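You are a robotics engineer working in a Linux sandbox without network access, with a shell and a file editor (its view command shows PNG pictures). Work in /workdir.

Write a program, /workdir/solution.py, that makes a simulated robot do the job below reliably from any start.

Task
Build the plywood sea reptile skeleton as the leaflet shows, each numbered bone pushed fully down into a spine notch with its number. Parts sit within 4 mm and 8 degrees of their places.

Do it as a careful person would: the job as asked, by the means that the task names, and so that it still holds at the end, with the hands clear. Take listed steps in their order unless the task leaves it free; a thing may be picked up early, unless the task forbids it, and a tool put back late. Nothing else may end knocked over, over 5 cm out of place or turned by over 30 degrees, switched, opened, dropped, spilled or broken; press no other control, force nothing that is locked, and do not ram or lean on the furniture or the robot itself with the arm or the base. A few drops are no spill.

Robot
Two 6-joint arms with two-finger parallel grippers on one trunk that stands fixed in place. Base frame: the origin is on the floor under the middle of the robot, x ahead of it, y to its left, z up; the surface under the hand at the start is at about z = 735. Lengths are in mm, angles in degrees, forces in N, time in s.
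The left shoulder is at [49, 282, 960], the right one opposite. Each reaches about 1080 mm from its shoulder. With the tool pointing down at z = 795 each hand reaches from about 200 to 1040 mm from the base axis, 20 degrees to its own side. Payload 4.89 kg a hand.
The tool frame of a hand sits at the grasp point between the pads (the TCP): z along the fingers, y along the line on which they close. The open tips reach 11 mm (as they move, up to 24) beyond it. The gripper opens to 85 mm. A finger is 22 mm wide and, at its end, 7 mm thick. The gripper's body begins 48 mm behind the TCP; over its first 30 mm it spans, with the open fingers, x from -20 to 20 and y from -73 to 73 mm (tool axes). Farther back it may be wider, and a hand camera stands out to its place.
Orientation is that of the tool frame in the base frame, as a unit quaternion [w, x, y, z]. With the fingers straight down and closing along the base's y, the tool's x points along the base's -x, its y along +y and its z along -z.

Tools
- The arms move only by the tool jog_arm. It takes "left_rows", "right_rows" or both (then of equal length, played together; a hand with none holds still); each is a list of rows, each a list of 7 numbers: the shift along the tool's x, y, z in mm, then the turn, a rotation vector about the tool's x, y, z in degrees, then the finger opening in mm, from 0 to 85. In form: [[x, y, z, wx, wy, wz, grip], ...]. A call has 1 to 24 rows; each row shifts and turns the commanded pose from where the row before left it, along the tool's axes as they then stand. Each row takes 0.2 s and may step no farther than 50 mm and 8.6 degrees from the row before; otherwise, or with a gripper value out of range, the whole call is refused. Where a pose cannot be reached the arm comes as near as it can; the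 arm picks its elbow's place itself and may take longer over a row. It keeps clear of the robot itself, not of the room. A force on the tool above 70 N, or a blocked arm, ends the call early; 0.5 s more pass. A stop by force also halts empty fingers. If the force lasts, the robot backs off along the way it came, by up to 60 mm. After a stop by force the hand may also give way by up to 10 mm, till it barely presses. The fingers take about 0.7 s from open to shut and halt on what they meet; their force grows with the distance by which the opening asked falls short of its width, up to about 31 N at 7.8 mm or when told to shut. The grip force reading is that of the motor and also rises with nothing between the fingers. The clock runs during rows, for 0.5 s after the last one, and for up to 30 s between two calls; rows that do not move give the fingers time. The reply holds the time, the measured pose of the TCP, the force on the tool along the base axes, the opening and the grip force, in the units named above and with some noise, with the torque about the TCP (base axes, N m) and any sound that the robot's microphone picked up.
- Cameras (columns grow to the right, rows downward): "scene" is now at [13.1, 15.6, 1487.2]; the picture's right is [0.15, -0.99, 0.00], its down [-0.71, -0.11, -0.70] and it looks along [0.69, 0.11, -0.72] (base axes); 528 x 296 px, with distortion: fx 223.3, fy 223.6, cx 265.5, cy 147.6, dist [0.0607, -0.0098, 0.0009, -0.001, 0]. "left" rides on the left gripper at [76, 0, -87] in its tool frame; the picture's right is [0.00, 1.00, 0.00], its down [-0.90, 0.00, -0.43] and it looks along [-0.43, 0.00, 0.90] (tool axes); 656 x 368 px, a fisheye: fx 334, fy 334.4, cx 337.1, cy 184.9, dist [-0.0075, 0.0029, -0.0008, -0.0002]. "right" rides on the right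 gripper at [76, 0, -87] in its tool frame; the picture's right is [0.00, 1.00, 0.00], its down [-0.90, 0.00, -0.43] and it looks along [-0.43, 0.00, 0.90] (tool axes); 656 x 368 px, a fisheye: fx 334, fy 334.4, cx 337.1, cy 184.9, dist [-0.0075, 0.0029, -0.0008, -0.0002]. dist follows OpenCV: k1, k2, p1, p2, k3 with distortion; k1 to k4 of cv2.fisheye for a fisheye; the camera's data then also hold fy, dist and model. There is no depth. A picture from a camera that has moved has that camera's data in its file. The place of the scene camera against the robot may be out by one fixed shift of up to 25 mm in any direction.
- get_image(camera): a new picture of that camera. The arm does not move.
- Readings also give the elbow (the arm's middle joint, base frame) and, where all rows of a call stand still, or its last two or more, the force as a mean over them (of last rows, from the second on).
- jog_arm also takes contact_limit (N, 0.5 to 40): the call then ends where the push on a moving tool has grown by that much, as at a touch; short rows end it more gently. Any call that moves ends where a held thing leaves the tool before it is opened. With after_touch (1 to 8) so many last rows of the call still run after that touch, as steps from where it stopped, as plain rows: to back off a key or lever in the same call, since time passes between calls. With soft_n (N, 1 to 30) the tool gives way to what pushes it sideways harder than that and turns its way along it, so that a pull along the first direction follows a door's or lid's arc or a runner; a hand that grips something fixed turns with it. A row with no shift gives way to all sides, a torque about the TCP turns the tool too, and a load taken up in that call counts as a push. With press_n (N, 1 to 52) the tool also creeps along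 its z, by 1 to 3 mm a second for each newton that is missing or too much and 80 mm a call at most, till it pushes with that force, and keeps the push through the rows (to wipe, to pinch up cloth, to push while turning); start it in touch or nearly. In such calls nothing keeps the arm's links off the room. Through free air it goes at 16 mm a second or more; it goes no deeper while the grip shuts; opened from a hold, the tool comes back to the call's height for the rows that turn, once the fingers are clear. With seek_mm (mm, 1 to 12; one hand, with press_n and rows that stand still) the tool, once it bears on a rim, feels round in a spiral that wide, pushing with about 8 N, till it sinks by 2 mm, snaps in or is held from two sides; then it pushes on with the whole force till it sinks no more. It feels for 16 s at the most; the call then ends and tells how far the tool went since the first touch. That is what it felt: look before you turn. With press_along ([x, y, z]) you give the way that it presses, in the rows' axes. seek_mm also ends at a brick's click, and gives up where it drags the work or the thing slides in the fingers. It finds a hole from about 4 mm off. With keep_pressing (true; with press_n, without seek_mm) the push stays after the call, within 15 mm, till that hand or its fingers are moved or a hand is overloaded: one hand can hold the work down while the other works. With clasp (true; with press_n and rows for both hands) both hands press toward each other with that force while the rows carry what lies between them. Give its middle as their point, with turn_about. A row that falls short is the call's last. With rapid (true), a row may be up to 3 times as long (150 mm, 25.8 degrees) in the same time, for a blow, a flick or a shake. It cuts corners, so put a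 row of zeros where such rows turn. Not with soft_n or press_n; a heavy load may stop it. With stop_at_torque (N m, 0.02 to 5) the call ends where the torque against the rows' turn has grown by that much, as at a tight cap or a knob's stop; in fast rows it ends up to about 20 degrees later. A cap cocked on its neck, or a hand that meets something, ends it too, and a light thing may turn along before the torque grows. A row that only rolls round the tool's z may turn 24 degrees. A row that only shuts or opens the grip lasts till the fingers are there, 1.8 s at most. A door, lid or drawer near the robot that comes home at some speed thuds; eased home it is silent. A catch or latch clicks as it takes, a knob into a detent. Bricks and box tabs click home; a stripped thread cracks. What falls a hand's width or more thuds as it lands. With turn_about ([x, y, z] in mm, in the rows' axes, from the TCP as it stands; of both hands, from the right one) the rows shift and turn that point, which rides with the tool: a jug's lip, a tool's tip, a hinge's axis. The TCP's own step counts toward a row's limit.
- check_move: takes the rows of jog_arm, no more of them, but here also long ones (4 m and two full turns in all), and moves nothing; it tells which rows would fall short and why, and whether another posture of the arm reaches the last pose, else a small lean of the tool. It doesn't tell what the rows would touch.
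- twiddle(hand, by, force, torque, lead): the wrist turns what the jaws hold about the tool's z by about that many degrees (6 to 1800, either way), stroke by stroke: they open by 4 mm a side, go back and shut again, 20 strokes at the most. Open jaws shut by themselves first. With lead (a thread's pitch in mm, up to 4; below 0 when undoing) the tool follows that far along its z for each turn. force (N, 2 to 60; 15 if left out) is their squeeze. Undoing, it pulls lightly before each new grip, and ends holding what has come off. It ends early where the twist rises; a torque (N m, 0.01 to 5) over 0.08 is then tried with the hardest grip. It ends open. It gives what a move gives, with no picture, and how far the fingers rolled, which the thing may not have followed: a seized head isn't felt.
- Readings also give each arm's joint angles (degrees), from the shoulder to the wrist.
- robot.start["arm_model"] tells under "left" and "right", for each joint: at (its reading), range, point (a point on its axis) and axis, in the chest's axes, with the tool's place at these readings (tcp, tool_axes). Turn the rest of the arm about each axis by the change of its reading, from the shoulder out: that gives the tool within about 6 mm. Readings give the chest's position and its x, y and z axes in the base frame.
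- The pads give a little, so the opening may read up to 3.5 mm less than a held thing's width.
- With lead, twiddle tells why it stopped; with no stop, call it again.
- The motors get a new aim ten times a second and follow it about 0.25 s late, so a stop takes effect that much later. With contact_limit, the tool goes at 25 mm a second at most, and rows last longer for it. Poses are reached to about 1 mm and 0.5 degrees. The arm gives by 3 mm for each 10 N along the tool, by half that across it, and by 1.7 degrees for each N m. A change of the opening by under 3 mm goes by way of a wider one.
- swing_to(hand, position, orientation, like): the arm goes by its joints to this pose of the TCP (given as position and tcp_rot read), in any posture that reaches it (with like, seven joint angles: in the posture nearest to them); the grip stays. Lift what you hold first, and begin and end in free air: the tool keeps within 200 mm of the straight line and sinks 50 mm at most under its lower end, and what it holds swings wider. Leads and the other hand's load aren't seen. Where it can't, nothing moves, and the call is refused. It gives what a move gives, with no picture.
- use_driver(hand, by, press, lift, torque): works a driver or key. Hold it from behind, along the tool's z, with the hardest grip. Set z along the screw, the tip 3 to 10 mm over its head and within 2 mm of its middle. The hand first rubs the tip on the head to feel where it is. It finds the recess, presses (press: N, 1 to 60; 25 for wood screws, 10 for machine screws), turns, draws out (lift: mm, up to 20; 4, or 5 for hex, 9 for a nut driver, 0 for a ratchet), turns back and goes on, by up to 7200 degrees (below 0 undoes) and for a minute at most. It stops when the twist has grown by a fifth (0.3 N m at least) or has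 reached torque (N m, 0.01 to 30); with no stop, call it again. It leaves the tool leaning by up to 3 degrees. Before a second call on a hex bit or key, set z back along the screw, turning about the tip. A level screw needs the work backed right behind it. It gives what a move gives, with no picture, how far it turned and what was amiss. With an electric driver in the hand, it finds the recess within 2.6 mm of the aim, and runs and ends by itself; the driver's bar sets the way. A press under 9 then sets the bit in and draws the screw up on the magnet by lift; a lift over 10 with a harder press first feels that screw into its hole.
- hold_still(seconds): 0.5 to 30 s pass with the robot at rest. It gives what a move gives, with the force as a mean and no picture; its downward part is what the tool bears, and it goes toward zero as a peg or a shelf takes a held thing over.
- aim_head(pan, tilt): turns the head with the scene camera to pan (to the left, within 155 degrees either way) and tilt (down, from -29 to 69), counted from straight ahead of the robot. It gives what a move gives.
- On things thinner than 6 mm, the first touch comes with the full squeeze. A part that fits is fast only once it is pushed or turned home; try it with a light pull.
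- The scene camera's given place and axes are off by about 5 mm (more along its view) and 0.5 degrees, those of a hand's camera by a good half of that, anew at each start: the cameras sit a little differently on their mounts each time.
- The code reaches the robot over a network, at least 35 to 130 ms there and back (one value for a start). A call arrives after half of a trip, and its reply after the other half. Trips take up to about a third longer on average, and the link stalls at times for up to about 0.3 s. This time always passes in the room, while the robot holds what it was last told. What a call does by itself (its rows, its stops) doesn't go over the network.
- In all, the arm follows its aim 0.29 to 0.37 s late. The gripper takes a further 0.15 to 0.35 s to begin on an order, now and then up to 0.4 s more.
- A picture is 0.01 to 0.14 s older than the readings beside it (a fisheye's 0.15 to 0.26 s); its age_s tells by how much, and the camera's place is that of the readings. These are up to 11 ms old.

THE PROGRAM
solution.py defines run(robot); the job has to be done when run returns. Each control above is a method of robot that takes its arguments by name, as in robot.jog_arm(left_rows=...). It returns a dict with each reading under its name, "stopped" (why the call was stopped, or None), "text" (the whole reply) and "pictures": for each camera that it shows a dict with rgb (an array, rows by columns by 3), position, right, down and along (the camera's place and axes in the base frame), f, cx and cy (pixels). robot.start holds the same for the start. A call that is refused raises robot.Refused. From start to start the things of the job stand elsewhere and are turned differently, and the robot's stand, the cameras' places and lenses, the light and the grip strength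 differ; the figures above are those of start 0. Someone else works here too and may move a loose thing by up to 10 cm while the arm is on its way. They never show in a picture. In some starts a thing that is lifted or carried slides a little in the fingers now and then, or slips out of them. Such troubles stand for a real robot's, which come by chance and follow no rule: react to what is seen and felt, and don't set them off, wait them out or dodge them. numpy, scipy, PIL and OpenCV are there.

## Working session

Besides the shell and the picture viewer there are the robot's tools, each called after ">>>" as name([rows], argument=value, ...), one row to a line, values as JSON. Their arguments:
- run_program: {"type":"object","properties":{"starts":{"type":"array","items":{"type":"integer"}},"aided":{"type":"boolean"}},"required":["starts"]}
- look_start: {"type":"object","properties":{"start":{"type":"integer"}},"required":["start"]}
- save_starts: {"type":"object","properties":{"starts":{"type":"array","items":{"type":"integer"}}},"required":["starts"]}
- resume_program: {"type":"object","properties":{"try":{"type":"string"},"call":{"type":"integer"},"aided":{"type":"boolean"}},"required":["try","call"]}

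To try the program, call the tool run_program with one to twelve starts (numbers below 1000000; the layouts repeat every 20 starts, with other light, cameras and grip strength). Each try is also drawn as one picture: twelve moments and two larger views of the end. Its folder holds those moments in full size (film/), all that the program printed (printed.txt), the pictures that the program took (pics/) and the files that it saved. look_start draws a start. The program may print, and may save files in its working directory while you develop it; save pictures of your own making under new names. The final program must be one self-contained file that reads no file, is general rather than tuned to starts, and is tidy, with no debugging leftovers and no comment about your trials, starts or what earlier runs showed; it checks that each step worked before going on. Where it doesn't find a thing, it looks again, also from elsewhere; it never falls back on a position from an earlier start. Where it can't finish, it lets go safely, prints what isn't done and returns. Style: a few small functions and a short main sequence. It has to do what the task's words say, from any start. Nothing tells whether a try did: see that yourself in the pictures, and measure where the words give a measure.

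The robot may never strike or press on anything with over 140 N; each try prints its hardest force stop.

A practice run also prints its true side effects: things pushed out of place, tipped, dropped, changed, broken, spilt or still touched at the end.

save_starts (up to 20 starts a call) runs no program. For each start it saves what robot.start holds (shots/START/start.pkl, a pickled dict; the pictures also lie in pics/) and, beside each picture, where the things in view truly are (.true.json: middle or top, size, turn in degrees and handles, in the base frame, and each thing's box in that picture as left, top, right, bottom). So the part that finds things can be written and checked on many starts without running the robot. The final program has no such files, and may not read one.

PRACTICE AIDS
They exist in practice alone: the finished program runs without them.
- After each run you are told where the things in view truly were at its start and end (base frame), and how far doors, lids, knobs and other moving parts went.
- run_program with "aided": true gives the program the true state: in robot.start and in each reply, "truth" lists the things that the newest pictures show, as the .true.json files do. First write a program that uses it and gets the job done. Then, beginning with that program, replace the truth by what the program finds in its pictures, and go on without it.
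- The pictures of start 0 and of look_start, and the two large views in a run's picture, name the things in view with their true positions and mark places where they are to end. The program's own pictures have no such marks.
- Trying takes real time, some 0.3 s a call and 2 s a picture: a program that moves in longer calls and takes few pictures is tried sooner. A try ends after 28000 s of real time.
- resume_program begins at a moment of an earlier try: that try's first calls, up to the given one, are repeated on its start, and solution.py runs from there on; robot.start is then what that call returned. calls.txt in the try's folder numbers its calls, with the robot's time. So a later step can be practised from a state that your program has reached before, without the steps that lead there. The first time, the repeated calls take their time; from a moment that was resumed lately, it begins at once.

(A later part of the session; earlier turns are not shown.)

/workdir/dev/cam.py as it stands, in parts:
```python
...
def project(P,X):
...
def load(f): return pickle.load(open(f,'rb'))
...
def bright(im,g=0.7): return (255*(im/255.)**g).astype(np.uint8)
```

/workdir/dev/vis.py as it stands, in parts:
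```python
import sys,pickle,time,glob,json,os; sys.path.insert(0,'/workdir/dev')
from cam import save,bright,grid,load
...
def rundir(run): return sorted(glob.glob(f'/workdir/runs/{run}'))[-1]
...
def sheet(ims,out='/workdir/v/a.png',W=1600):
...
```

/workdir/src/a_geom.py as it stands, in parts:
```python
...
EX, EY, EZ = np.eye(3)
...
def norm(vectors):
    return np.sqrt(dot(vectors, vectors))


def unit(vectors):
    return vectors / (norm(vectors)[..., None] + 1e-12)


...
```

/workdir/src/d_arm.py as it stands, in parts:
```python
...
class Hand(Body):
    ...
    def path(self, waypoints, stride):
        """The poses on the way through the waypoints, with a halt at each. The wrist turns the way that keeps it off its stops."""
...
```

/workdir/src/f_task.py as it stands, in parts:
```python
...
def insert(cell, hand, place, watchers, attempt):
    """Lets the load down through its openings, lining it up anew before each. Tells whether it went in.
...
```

```bash
cd /workdir && cat runs/021_start76/pics/997_left.json; echo; sed -n '/^class View/,/^def /p' src/c_vision.py | head -90; grep -n "def picture" -A14 src/d_arm.py; tail -12 runs/021_start76/calls.txt | cut -c1-200; cat dev/cam.py
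```

```text
{"position": [507.7, 301.0, 1066.1], "right": [0.9985, 0.0549, 0.0011], "down": [0.0494, -0.9057, 0.4211], "along": [0.024, -0.4204, -0.907], "f": 334.0, "cx": 337.1, "cy": 184.9, "fy": 334.4, "dist": [-0.0075, 0.0029, -0.0008, -0.0002], "model": "fisheye", "age_s": 0.211}
class View:
    """A picture. Its camera stands at holder @ mount[0]; the mount is shared by all pictures of a camera."""

    def __init__(self, picture, holder, mount, blockers=()):
        self.data, self.holder, self.mount, self.blockers = picture, holder, mount, list(blockers)
        self.rgb = np.asarray(picture["rgb"])

    @cached_property
    def slopes(self):
        smooth = cv2.GaussianBlur(self.rgb.astype(np.float32), (0, 0), 0.7)
        light = np.sqrt(cv2.GaussianBlur(smooth.mean(2), (0, 0), 3) + 8)[..., None]
        return [cv2.Scharr(smooth, cv2.CV_32F, dx, 1 - dx) / 32 / light for dx in (1, 0)]

    @property
    def pose(self):
        return self.holder @ self.mount[0]

    def project(self, points):
        x, y, z = np.moveaxis(carry(inv(self.pose), points), -1, 0)
        k, r = self.data["dist"], np.hypot(x, y) + 1e-9
        a = np.arctan2(r, z)
        scale = a * (1 + a * a * (k[0] + a * a * (k[1] + a * a * (k[2] + a * a * k[3])))) / r
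        return np.stack([self.data["f"] * x * scale + self.data["cx"], self.data["fy"] * y * scale + self.data["cy"]], -1)

    def shows(self, points, scene=()):
        off = self.project(points) - np.array(self.rgb.shape[1::-1]) / 2
        seen = (norm(off) < self.rgb.shape[1] / 2 - 8) & (np.abs(off[:, 1]) < len(self.rgb) / 2 - 5)
        eye, points = self.pose[:3, 3], points[seen]
        ray, length, free = unit(points - eye), norm(points - eye), np.ones(len(points), bool)
        for body in dict.fromkeys([*self.blockers, *scene]):
            middle = body.middle - eye
            ahead = ray @ middle
            along = np.clip(ahead, 0, length)
            near = free & (along * (along - 2 * ahead) + middle @ middle < (body.shape.radius + 3) ** 2)
            if near.any():
                free[near] = ~body.hides(eye, points[near])
        seen[seen] = free
        return seen

    def visible_edges(self, body, scene=()):
        edges = moved_edges(body.pose, body.shape.edges)
        sight = unit(self.pose[:3, 3] - edges[:, 0])
        facing = np.einsum("nij,nj->ni", edges[:, 1:], sight)
        edges = edges[(facing[:, 1:].max(1) > 0.05) & (np.abs(facing[:, 0]) < 0.95)]
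        return edges[self.shows(edges[:, 0], [body, *scene])]

    def across(self, edges):
        """Where the edge points appear, and the picture's direction across them."""
        at = self.project(edges[:, 0])
        return at, unit(self.project(edges[:, 0] + edges[:, 1]) - at)[:, ::-1] * (1, -1)

    def sensitivity(self, points, normal):
        """Pixels across an edge for each mm that a point moves along x, y and z."""
        at = self.project(points)
        return np.column_stack([dot(self.project(points + 0.1 * e) - at, normal) * 10 for e in np.eye(3)])

    def peaks(self, at, normal, reach):
        """At each half pixel along the normals: how clear an edge peaks there (0 to 1), and its exact offset."""
        steps = np.arange(-reach - 0.5, reach + 0.6, 0.5)
        gx, gy = (lookup(slope, at[:, None] + steps[:, None] * normal[:, None]) for slope in self.slopes)
        slope = gx * normal[:, None, :1] + gy * normal[:, None, 1:]
        strength = norm(slope) ** 5 / (dot(gx, gx) + dot(gy, gy) + 1e-9) ** 2
        left, mid, right = strength[:, :-2], strength[:, 1:-1], strength[:, 2:]
        between = np.clip((right - left) / np.maximum(2 * mid - left - right, 1e-6), -1, 1)
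        return ((mid > left) & (mid >= right)) * mid ** 2 / (mid ** 2 + EDGE ** 2), steps[1:-1] + between / 4


def motion_rows(pull, points, about):
151:    def picture(self):
152-        picture = self.robot.get_image(camera=self.side)["pictures"][self.side]
153-        axes = np.column_stack([picture["right"], picture["down"], picture["along"]]) @ CAMERA[:3, :3].T
154-        self.local = frame(self.pose[:3, 3], *Rotation.from_matrix(axes).as_matrix().T)
155-        return View(picture, self.pose, self.mount, [Body(gripper(self.width, camera=False), self.pose), *self.other.bodies()])
993 1243.2 s hold_still
994 1243.2 s get_image
995 1244.9 s jog_arm
996 1246.0 s hold_still
997 1246.0 s get_image
998 1248.3 s jog_arm
999 1249.4 s hold_still
1000 1249.4 s get_image
1001 1251.2 s jog_arm
1002 1252.2 s hold_still
1003 1252.2 s get_image
1004 1260.0 s jog_arm
import numpy as np, cv2, pickle
def project(P,X):
    X=np.asarray(X,float); d=X-np.asarray(P['position'])
    x=d@np.asarray(P['right']); y=d@np.asarray(P['down']); z=d@np.asarray(P['along'])
    k=P['dist']
    if P['model']=='fisheye':
        r=np.hypot(x,y)+1e-12; th=np.arctan2(r,z); t2=th*th
        s=th*(1+t2*(k[0]+t2*(k[1]+t2*(k[2]+t2*k[3]))))/r
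        u,v=x*s,y*s
    else:
        a,b=x/z,y/z; r2=a*a+b*b; s=1+r2*(k[0]+r2*(k[1]+r2*k[4]))
        u=a*s+2*k[2]*a*b+k[3]*(r2+2*a*a); v=b*s+k[2]*(r2+2*b*b)+2*k[3]*a*b
    return np.stack([P['f']*u+P['cx'],P['fy']*v+P['cy']],-1)
def rays(P,uv):
    uv=np.asarray(uv,float); sh=uv.shape[:-1]
    K=np.array([[P['f'],0,P['cx']],[0,P['fy'],P['cy']],[0,0,1]])
    if P['model']=='fisheye': n=cv2.fisheye.undistortPoints(uv.reshape(-1,1,2),K,np.array(P['dist'],float))
    else: n=cv2.undistortPoints(uv.reshape(-1,1,2),K,np.array(P['dist'],float))
    n=n.reshape(-1,2); d=n[:,:1]*np.asarray(P['right'])+n[:,1:]*np.asarray(P['down'])+np.asarray(P['along'])
    return (d/np.linalg.norm(d,axis=1,keepdims=True)).reshape(*sh,3)
def rectify(P,o,a,b,ar,br,res,interp=cv2.INTER_CUBIC):
    """image of plane o + u*a + v*b; columns u, rows v"""
    u=np.arange(ar[0],ar[1],res); v=np.arange(br[0],br[1],res)
    X=np.asarray(o,float)+u[None,:,None]*np.asarray(a,float)+v[:,None,None]*np.asarray(b,float)
    m=project(P,X).astype(np.float32)
    return cv2.remap(P['rgb'],m[...,0],m[...,1],interp)
def load(f): return pickle.load(open(f,'rb'))
def save(f,im): cv2.imwrite(f,np.ascontiguousarray(im[...,::-1]) if im.ndim==3 else im)
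def grid(im,ar,br,res,step=10,flip=True):
    im=np.ascontiguousarray(im[::-1] if flip else im).copy(); H,W=im.shape[:2]
    ov=im.copy()
    for u in np.arange(np.ceil(ar[0]/step)*step,ar[1],step):
        x=int(round((u-ar[0])/res)); cv2.line(ov,(x,0),(x,H),(0,255,255),1)
    for v in np.arange(np.ceil(br[0]/step)*step,br[1],step):
        y=int(round((v-br[0])/res)); y=H-1-y if flip else y; cv2.line(ov,(0,y),(W,y),(0,255,255),1)
    im=cv2.addWeighted(im,0.75,ov,0.25,0)
    for u in np.arange(np.ceil(ar[0]/step)*step,ar[1],step):
        x=int(round((u-ar[0])/res)); cv2.putText(im,str(int(u)),(x-10,12),0,0.38,(255,0,255),1)
    for v in np.arange(np.ceil(br[0]/step)*step,br[1],step):
        y=int(round((v-br[0])/res)); y=H-1-y if flip else y; cv2.putText(im,str(int(v)),(0,y+4),0,0.38,(255,0,255),1)
    return im
def bright(im,g=0.7): return (255*(im/255.)**g).astype(np.uint8)
```

```bash
cd /workdir && cat > dev/endcheck.py <<'E'
import sys; sys.path.insert(0,'/workdir/dev')
from vis import *
from cam import project
ims=[]
for a in sys.argv[1:]:
    run,x,y=a.split(','); x,y=float(x),float(y); d=rundir(run)
    fs=sorted(glob.glob(d+'/pics/*_left.png')+glob.glob(d+'/pics/*_right.png'),key=lambda f:int(os.path.basename(f).split('_')[0]))[-6:]
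    Ps=[dict(json.load(open(f[:-3]+'json')),rgb=cv2.imread(f)[...,::-1]) for f in fs]
    P=max(Ps,key=lambda P:P['along'][0])
    # virtual pinhole at the camera's place, upright
    eye=np.array(P['position']); c=np.array([x,y+15,850.]); f=unit(c-eye); r=unit(np.cross(f,EZ)); dn=np.cross(f,r); D=norm(c-eye)
    u=np.arange(-290,290,.73); v=np.arange(-125,110,.73)
    X=c+u[None,:,None]*r+v[:,None,None]*dn; m=project(P,X).astype(np.float32)
    im=np.ascontiguousarray(bright(cv2.remap(np.ascontiguousarray(P['rgb']),m[...,0],m[...,1],cv2.INTER_CUBIC),0.6))
    cv2.putText(im,run,(5,18),0,0.6,(255,255,0),2); ims.append(im)
sheet(ims)
E
./py dev/endcheck.py 021_start61,542,74 021_start63,534,-41 021_start67,573,-76 021_start69,513,114 021_start74,540,99 021_start76,523,25 021_start77,519,-29 && echo ok
```

```text
ok
```

View /workdir/v/a.png

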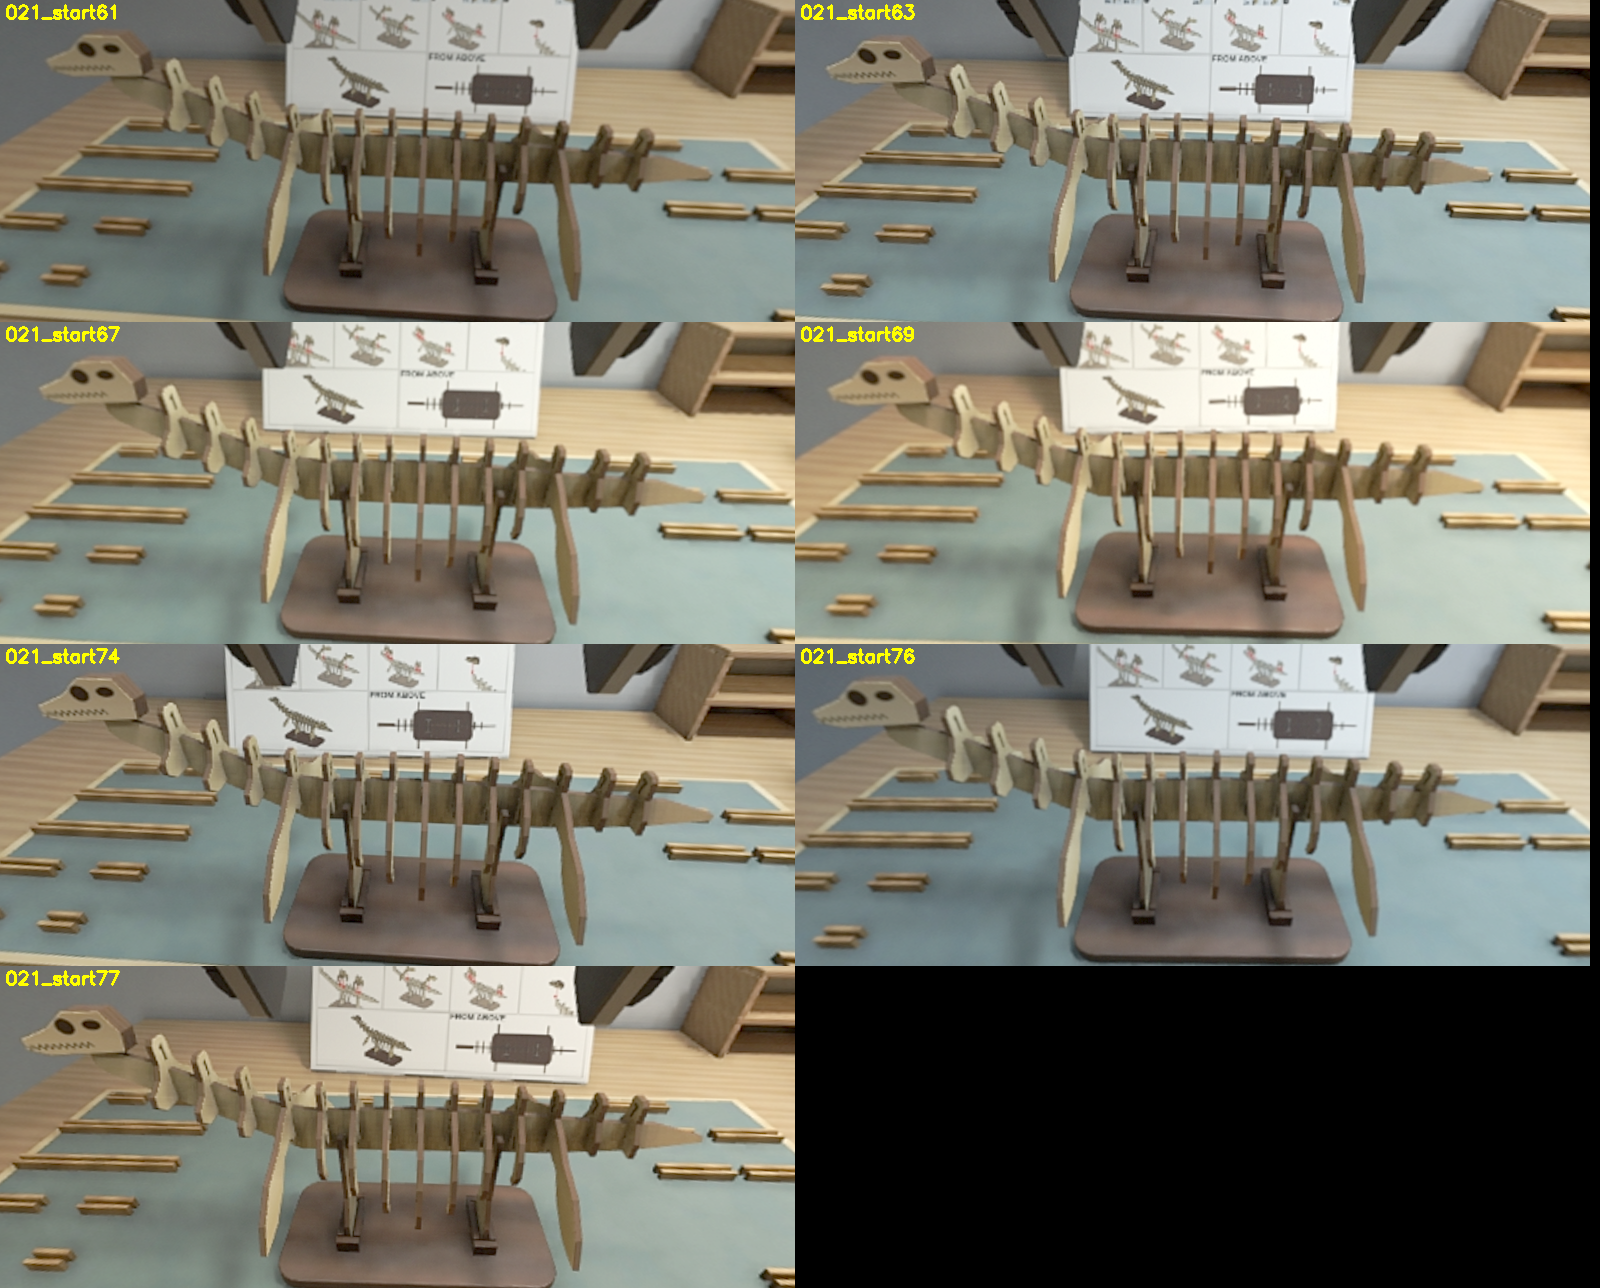

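>>> run_program(starts=[60,62,65,70,71,75,79])

```text
start 60: the program ran to its end; ended at 1033 s after 805 calls; force stops 0; side effects: none; picture: runs/022_start60/film.png
truly, at the start (base frame, mm): dark plinth middle [687.0, 156.0, 756.0], turned -97.0 degrees; forked stand middle [854.0, 381.0, 795.0], turned -90.0 degrees; forked stand middle [854.0, 466.0, 795.0], turned -90.0 degrees; long spine middle [853.0, 87.0, 788.0], turned -90.0 degrees; neck bone middle [602.0, -218.0, 765.0], turned -90.0 degrees; neck bone middle [604.0, 467.0, 765.0], turned -90.0 degrees; neck bone middle [664.0, 372.0, 765.0], turned -90.0 degrees; flipper pair middle [789.0, 422.0, 778.0], turned -90.0 degrees; flipper pair middle [724.0, 422.0, 778.0], turned -90.0 degrees; smallest rib middle [662.0, -308.0, 775.0], turned -90.0 degrees; smallest rib middle [664.0, 467.0, 775.0], turned -90.0 degrees; small rib middle [727.0, -208.0, 779.0], turned -90.0 degrees; small rib middle [792.0, -303.0, 779.0], turned -90.0 degrees; large rib middle [727.0, -303.0, 784.0], turned -90.0 degrees; large rib middle [852.0, -199.0, 784.0], turned -90.0 degrees; largest rib middle [792.0, -194.0, 788.0], turned -90.0 degrees
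truly, at the end (base frame, mm): dark plinth middle [641.0, 82.0, 756.0], turned -90.0 degrees; forked stand middle [641.0, 27.0, 808.0], turned 180.0 degrees; forked stand middle [641.0, 137.0, 808.0], turned 180.0 degrees; long spine middle [641.0, 88.0, 888.0], turned -90.0 degrees; neck bone middle [641.0, 198.0, 885.0], turned -2.0 degrees; neck bone middle [641.0, 246.0, 906.0], turned 180.0 degrees; neck bone middle [641.0, 222.0, 896.0], turned 180.0 degrees; flipper pair middle [641.0, 172.0, 865.0], turned 180.0 degrees; flipper pair middle [641.0, -8.0, 859.0], turned 180.0 degrees; smallest rib middle [641.0, 148.0, 865.0], turned -1.0 degrees; smallest rib middle [641.0, 16.0, 864.0], turned 180.0 degrees; small rib middle [641.0, 126.0, 862.0], turned 0.0 degrees; small rib middle [641.0, 38.0, 861.0], turned 0.0 degrees; large rib middle [641.0, 60.0, 858.0], turned 0.0 degrees; large rib middle [641.0, 104.0, 858.0], turned 0.0 degrees; largest rib middle [641.0, 82.0, 854.0], turned 0.0 degrees
The skeleton is built.

start 62: the program ran to its end; ended at 1400 s after 990 calls; force stops 0; side effects: none; picture: runs/022_start62/film.png
truly, at the start (base frame, mm): dark plinth middle [517.0, -41.0, 756.0], turned -152.0 degrees; forked stand middle [737.0, 345.0, 795.0], turned -90.0 degrees; forked stand middle [737.0, 430.0, 795.0], turned -90.0 degrees; long spine middle [737.0, 51.0, 788.0], turned -90.0 degrees; neck bone middle [486.0, -255.0, 765.0], turned -90.0 degrees; neck bone middle [487.0, 430.0, 765.0], turned -90.0 degrees; neck bone middle [547.0, 335.0, 765.0], turned -90.0 degrees; flipper pair middle [672.0, 385.0, 778.0], turned -90.0 degrees; flipper pair middle [607.0, 385.0, 778.0], turned -90.0 degrees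; smallest rib middle [546.0, -345.0, 775.0], turned -90.0 degrees; smallest rib middle [547.0, 430.0, 775.0], turned -90.0 degrees; small rib middle [611.0, -245.0, 779.0], turned -90.0 degrees; small rib middle [676.0, -340.0, 779.0], turned -90.0 degrees; large rib middle [611.0, -340.0, 784.0], turned -90.0 degrees; large rib middle [736.0, -235.0, 784.0], turned -90.0 degrees; largest rib middle [676.0, -230.0, 788.0], turned -90.0 degrees
truly, at the end (base frame, mm): dark plinth middle [524.0, 45.0, 756.0], turned -90.0 degrees; forked stand middle [524.0, -10.0, 808.0], turned 180.0 degrees; forked stand middle [524.0, 100.0, 808.0], turned 180.0 degrees; long spine middle [524.0, 51.0, 888.0], turned -90.0 degrees; neck bone middle [525.0, 161.0, 885.0], turned 0.0 degrees; neck bone middle [524.0, 209.0, 906.0], turned 180.0 degrees; neck bone middle [525.0, 185.0, 896.0], turned -180.0 degrees; flipper pair middle [524.0, 135.0, 865.0], turned 180.0 degrees; flipper pair middle [524.0, -45.0, 859.0], turned 180.0 degrees; smallest rib middle [524.0, 111.0, 865.0], turned 0.0 degrees; smallest rib middle [524.0, -21.0, 864.0], turned 179.0 degrees; small rib middle [524.0, 89.0, 862.0], turned -1.0 degrees; small rib middle [524.0, 1.0, 861.0], turned 0.0 degrees; large rib middle [524.0, 23.0, 858.0], turned 0.0 degrees; large rib middle [524.0, 67.0, 858.0], turned 0.0 degrees; largest rib middle [524.0, 45.0, 854.0], turned 0.0 degrees
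Trouble: the rib 4 slipped out of the right hand
Trouble: the flipper pair slipped out of the left hand
Trouble: the flipper pair slipped out of the left hand
The skeleton is built.

start 65: the program ran to its end; ended at 1115 s after 836 calls; force stops 0; side effects: none; picture: runs/022_start65/film.png
truly, at the start (base frame, mm): dark plinth middle [460.0, 38.0, 753.0], turned -61.0 degrees; forked stand middle [807.0, 250.0, 795.0], turned -90.0 degrees; forked stand middle [807.0, 335.0, 795.0], turned -90.0 degrees; long spine middle [807.0, -44.0, 788.0], turned -90.0 degrees; neck bone middle [558.0, -350.0, 765.0], turned -90.0 degrees; neck bone middle [557.0, 335.0, 765.0], turned -90.0 degrees; neck bone middle [617.0, 240.0, 765.0], turned -90.0 degrees; flipper pair middle [742.0, 290.0, 778.0], turned -90.0 degrees; flipper pair middle [677.0, 290.0, 778.0], turned -90.0 degrees; smallest rib middle [618.0, -440.0, 775.0], turned -90.0 degrees; smallest rib middle [617.0, 335.0, 775.0], turned -90.0 degrees; small rib middle [683.0, -340.0, 779.0], turned -90.0 degrees; small rib middle [748.0, -435.0, 779.0], turned -90.0 degrees; large rib middle [683.0, -435.0, 784.0], turned -90.0 degrees; large rib middle [808.0, -330.0, 784.0], turned -90.0 degrees; largest rib middle [748.0, -325.0, 788.0], turned -90.0 degrees
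truly, at the end (base frame, mm): dark plinth middle [595.0, -50.0, 756.0], turned -90.0 degrees; forked stand middle [595.0, -105.0, 808.0], turned 180.0 degrees; forked stand middle [596.0, 5.0, 808.0], turned 180.0 degrees; long spine middle [595.0, -44.0, 888.0], turned -91.0 degrees; neck bone middle [597.0, 66.0, 885.0], turned -1.0 degrees; neck bone middle [597.0, 114.0, 906.0], turned 180.0 degrees; neck bone middle [597.0, 90.0, 896.0], turned 179.0 degrees; flipper pair middle [596.0, 40.0, 865.0], turned 179.0 degrees; flipper pair middle [594.0, -140.0, 859.0], turned 179.0 degrees; smallest rib middle [596.0, 16.0, 865.0], turned -1.0 degrees; smallest rib middle [595.0, -116.0, 864.0], turned 179.0 degrees; small rib middle [596.0, -6.0, 862.0], turned -1.0 degrees; small rib middle [595.0, -94.0, 861.0], turned -1.0 degrees; large rib middle [595.0, -72.0, 858.0], turned -1.0 degrees; large rib middle [596.0, -28.0, 858.0], turned -1.0 degrees; largest rib middle [595.0, -50.0, 854.0], turned 0.0 degrees
The skeleton is built.

start 70: the program ran to its end; ended at 1219 s after 937 calls; force stops 0; side effects: none; picture: runs/022_start70/film.png
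truly, at the start (base frame, mm): dark plinth middle [471.0, 121.0, 755.0], turned 127.0 degrees; forked stand middle [782.0, 377.0, 795.0], turned -89.0 degrees; forked stand middle [781.0, 462.0, 795.0], turned -89.0 degrees; long spine middle [785.0, 83.0, 788.0], turned -89.0 degrees; neck bone middle [538.0, -225.0, 765.0], turned -89.0 degrees; neck bone middle [531.0, 460.0, 765.0], turned -89.0 degrees; neck bone middle [592.0, 366.0, 765.0], turned -89.0 degrees; flipper pair middle [717.0, 417.0, 778.0], turned -89.0 degrees; flipper pair middle [652.0, 416.0, 778.0], turned -89.0 degrees; smallest rib middle [599.0, -314.0, 775.0], turned -89.0 degrees; smallest rib middle [591.0, 461.0, 775.0], turned -89.0 degrees; small rib middle [663.0, -214.0, 779.0], turned -89.0 degrees; small rib middle [729.0, -308.0, 779.0], turned -89.0 degrees; large rib middle [664.0, -309.0, 784.0], turned -89.0 degrees; large rib middle [788.0, -203.0, 784.0], turned -89.0 degrees; largest rib middle [728.0, -198.0, 788.0], turned -89.0 degrees
truly, at the end (base frame, mm): dark plinth middle [573.0, 75.0, 756.0], turned 91.0 degrees; forked stand middle [574.0, 20.0, 808.0], turned -179.0 degrees; forked stand middle [573.0, 130.0, 808.0], turned -179.0 degrees; long spine middle [573.0, 81.0, 888.0], turned -89.0 degrees; neck bone middle [572.0, 191.0, 885.0], turned 1.0 degrees; neck bone middle [571.0, 239.0, 906.0], turned 1.0 degrees; neck bone middle [572.0, 215.0, 896.0], turned 178.0 degrees; flipper pair middle [572.0, 165.0, 865.0], turned -180.0 degrees; flipper pair middle [574.0, -15.0, 859.0], turned -179.0 degrees; smallest rib middle [572.0, 141.0, 865.0], turned 1.0 degrees; smallest rib middle [574.0, 9.0, 864.0], turned -180.0 degrees; small rib middle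 [573.0, 119.0, 862.0], turned 1.0 degrees; small rib middle [573.0, 31.0, 861.0], turned 0.0 degrees; large rib middle [573.0, 53.0, 858.0], turned 1.0 degrees; large rib middle [573.0, 97.0, 858.0], turned 1.0 degrees; largest rib middle [573.0, 75.0, 854.0], turned 1.0 degrees
Trouble: the rib 4 slipped out of the right hand
Trouble: the neck bone slipped out of the left hand
The skeleton is built.

start 71: the program ran to its end; ended at 1101 s after 828 calls; force stops 0; side effects: none; picture: runs/022_start71/film.png
truly, at the start (base frame, mm): dark plinth middle [535.0, 116.0, 756.0], turned -141.0 degrees; forked stand middle [741.0, 320.0, 795.0], turned -90.0 degrees; forked stand middle [741.0, 405.0, 795.0], turned -90.0 degrees; long spine middle [741.0, 26.0, 788.0], turned -90.0 degrees; neck bone middle [491.0, -280.0, 765.0], turned -90.0 degrees; neck bone middle [491.0, 405.0, 765.0], turned -90.0 degrees; neck bone middle [551.0, 310.0, 765.0], turned -90.0 degrees; flipper pair middle [676.0, 360.0, 778.0], turned -90.0 degrees; flipper pair middle [611.0, 360.0, 778.0], turned -90.0 degrees; smallest rib middle [551.0, -370.0, 775.0], turned -90.0 degrees; smallest rib middle [551.0, 405.0, 775.0], turned -90.0 degrees; small rib middle [616.0, -270.0, 779.0], turned -90.0 degrees; small rib middle [681.0, -365.0, 779.0], turned -90.0 degrees; large rib middle [616.0, -365.0, 784.0], turned -90.0 degrees; large rib middle [741.0, -260.0, 784.0], turned -90.0 degrees; largest rib middle [681.0, -255.0, 788.0], turned -90.0 degrees
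truly, at the end (base frame, mm): dark plinth middle [528.0, 20.0, 756.0], turned -90.0 degrees; forked stand middle [528.0, -35.0, 808.0], turned 180.0 degrees; forked stand middle [528.0, 75.0, 808.0], turned 180.0 degrees; long spine middle [528.0, 26.0, 888.0], turned -90.0 degrees; neck bone middle [528.0, 136.0, 885.0], turned 0.0 degrees; neck bone middle [528.0, 184.0, 906.0], turned -179.0 degrees; neck bone middle [528.0, 160.0, 896.0], turned -180.0 degrees; flipper pair middle [528.0, 110.0, 865.0], turned -180.0 degrees; flipper pair middle [528.0, -70.0, 859.0], turned 180.0 degrees; smallest rib middle [528.0, 86.0, 865.0], turned 0.0 degrees; smallest rib middle [528.0, -46.0, 864.0], turned -179.0 degrees; small rib middle [528.0, 64.0, 862.0], turned -1.0 degrees; small rib middle [528.0, -24.0, 861.0], turned 0.0 degrees; large rib middle [528.0, -2.0, 858.0], turned -1.0 degrees; large rib middle [528.0, 42.0, 858.0], turned 0.0 degrees; largest rib middle [528.0, 20.0, 854.0], turned 0.0 degrees
The skeleton is built.

start 75: the program ran to its end; ended at 1059 s after 824 calls; force stops 0; side effects: none; picture: runs/022_start75/film.png
truly, at the start (base frame, mm): dark plinth middle [470.0, -38.0, 754.0], turned 166.0 degrees; forked stand middle [795.0, 231.0, 795.0], turned -90.0 degrees; forked stand middle [795.0, 316.0, 795.0], turned -90.0 degrees; long spine middle [798.0, -63.0, 788.0], turned -90.0 degrees; neck bone middle [550.0, -371.0, 765.0], turned -90.0 degrees; neck bone middle [545.0, 314.0, 765.0], turned -90.0 degrees; neck bone middle [605.0, 219.0, 765.0], turned -90.0 degrees; flipper pair middle [730.0, 270.0, 778.0], turned -90.0 degrees; flipper pair middle [665.0, 270.0, 778.0], turned -90.0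 degrees; smallest rib middle [611.0, -461.0, 775.0], turned -90.0 degrees; smallest rib middle [605.0, 314.0, 775.0], turned -90.0 degrees; small rib middle [675.0, -360.0, 779.0], turned -90.0 degrees; small rib middle [741.0, -455.0, 779.0], turned -90.0 degrees; large rib middle [676.0, -455.0, 784.0], turned -90.0 degrees; large rib middle [800.0, -349.0, 784.0], turned -90.0 degrees; largest rib middle [740.0, -345.0, 788.0], turned -90.0 degrees
truly, at the end (base frame, mm): dark plinth middle [585.0, -71.0, 756.0], turned 90.0 degrees; forked stand middle [586.0, -126.0, 808.0], turned -180.0 degrees; forked stand middle [585.0, -16.0, 808.0], turned -179.0 degrees; long spine middle [585.0, -65.0, 888.0], turned -90.0 degrees; neck bone middle [585.0, 45.0, 885.0], turned 0.0 degrees; neck bone middle [584.0, 93.0, 906.0], turned -179.0 degrees; neck bone middle [584.0, 69.0, 896.0], turned -179.0 degrees; flipper pair middle [585.0, 19.0, 865.0], turned -179.0 degrees; flipper pair middle [586.0, -161.0, 859.0], turned -179.0 degrees; smallest rib middle [585.0, -5.0, 865.0], turned 1.0 degrees; smallest rib middle [586.0, -137.0, 864.0], turned -180.0 degrees; small rib middle [585.0, -27.0, 862.0], turned 0.0 degrees; small rib middle [586.0, -115.0, 861.0], turned 1.0 degrees; large rib middle [586.0, -93.0, 858.0], turned 0.0 degrees; large rib middle [585.0, -49.0, 858.0], turned 1.0 degrees; largest rib middle [586.0, -71.0, 854.0], turned 0.0 degrees
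The skeleton is built.

start 79: the program ran to its end; ended at 1022 s after 818 calls; force stops 0; side effects: none; picture: runs/022_start79/film.png
truly, at the start (base frame, mm): dark plinth middle [415.0, 253.0, 756.0], turned -177.0 degrees; forked stand middle [700.0, 388.0, 795.0], turned -87.0 degrees; forked stand middle [696.0, 473.0, 795.0], turned -87.0 degrees; long spine middle [716.0, 94.0, 788.0], turned -87.0 degrees; neck bone middle [482.0, -224.0, 765.0], turned -87.0 degrees; neck bone middle [446.0, 460.0, 765.0], turned -87.0 degrees; neck bone middle [511.0, 368.0, 765.0], turned -87.0 degrees; flipper pair middle [633.0, 425.0, 778.0], turned -87.0 degrees; flipper pair middle [568.0, 421.0, 778.0], turned -87.0 degrees; smallest rib middle [547.0, -311.0, 775.0], turned -87.0 degrees; smallest rib middle [506.0, 463.0, 775.0], turned -87.0 degrees; small rib middle [607.0, -208.0, 779.0], turned -87.0 degrees; small rib middle [677.0, -299.0, 779.0], turned -87.0 degrees; large rib middle [612.0, -303.0, 784.0], turned -87.0 degrees; large rib middle [731.0, -191.0, 784.0], turned -87.0 degrees; largest rib middle [671.0, -189.0, 788.0], turned -87.0 degrees
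truly, at the end (base frame, mm): dark plinth middle [504.0, 77.0, 756.0], turned -87.0 degrees; forked stand middle [507.0, 23.0, 808.0], turned -177.0 degrees; forked stand middle [502.0, 132.0, 808.0], turned -177.0 degrees; long spine middle [504.0, 83.0, 888.0], turned -87.0 degrees; neck bone middle [499.0, 193.0, 885.0], turned 4.0 degrees; neck bone middle [496.0, 241.0, 906.0], turned -177.0 degrees; neck bone middle [498.0, 217.0, 896.0], turned -177.0 degrees; flipper pair middle [500.0, 167.0, 865.0], turned -177.0 degrees; flipper pair middle [509.0, -12.0, 859.0], turned -177.0 degrees; smallest rib middle [501.0, 143.0, 865.0], turned 3.0 degrees; smallest rib middle [508.0, 11.0, 864.0], turned -176.0 degrees; small rib middle [503.0, 121.0, 862.0], turned 3.0 degrees; small rib middle [507.0, 33.0, 861.0], turned 3.0 degrees; large rib middle [506.0, 55.0, 858.0], turned 3.0 degrees; large rib middle [504.0, 99.0, 858.0], turned 3.0 degrees; largest rib middle [505.0, 78.0, 854.0], turned 3.0 degrees
The skeleton is built.
```

```bash
cd /workdir; cp solution.py final_v1.py; ./py dev/endcheck.py 022_start60,641,82 022_start62,524,45 022_start65,595,-50 022_start70,573,75 022_start71,528,20 022_start75,585,-71 022_start79,504,77 && echo ok
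```

```text
ok
```

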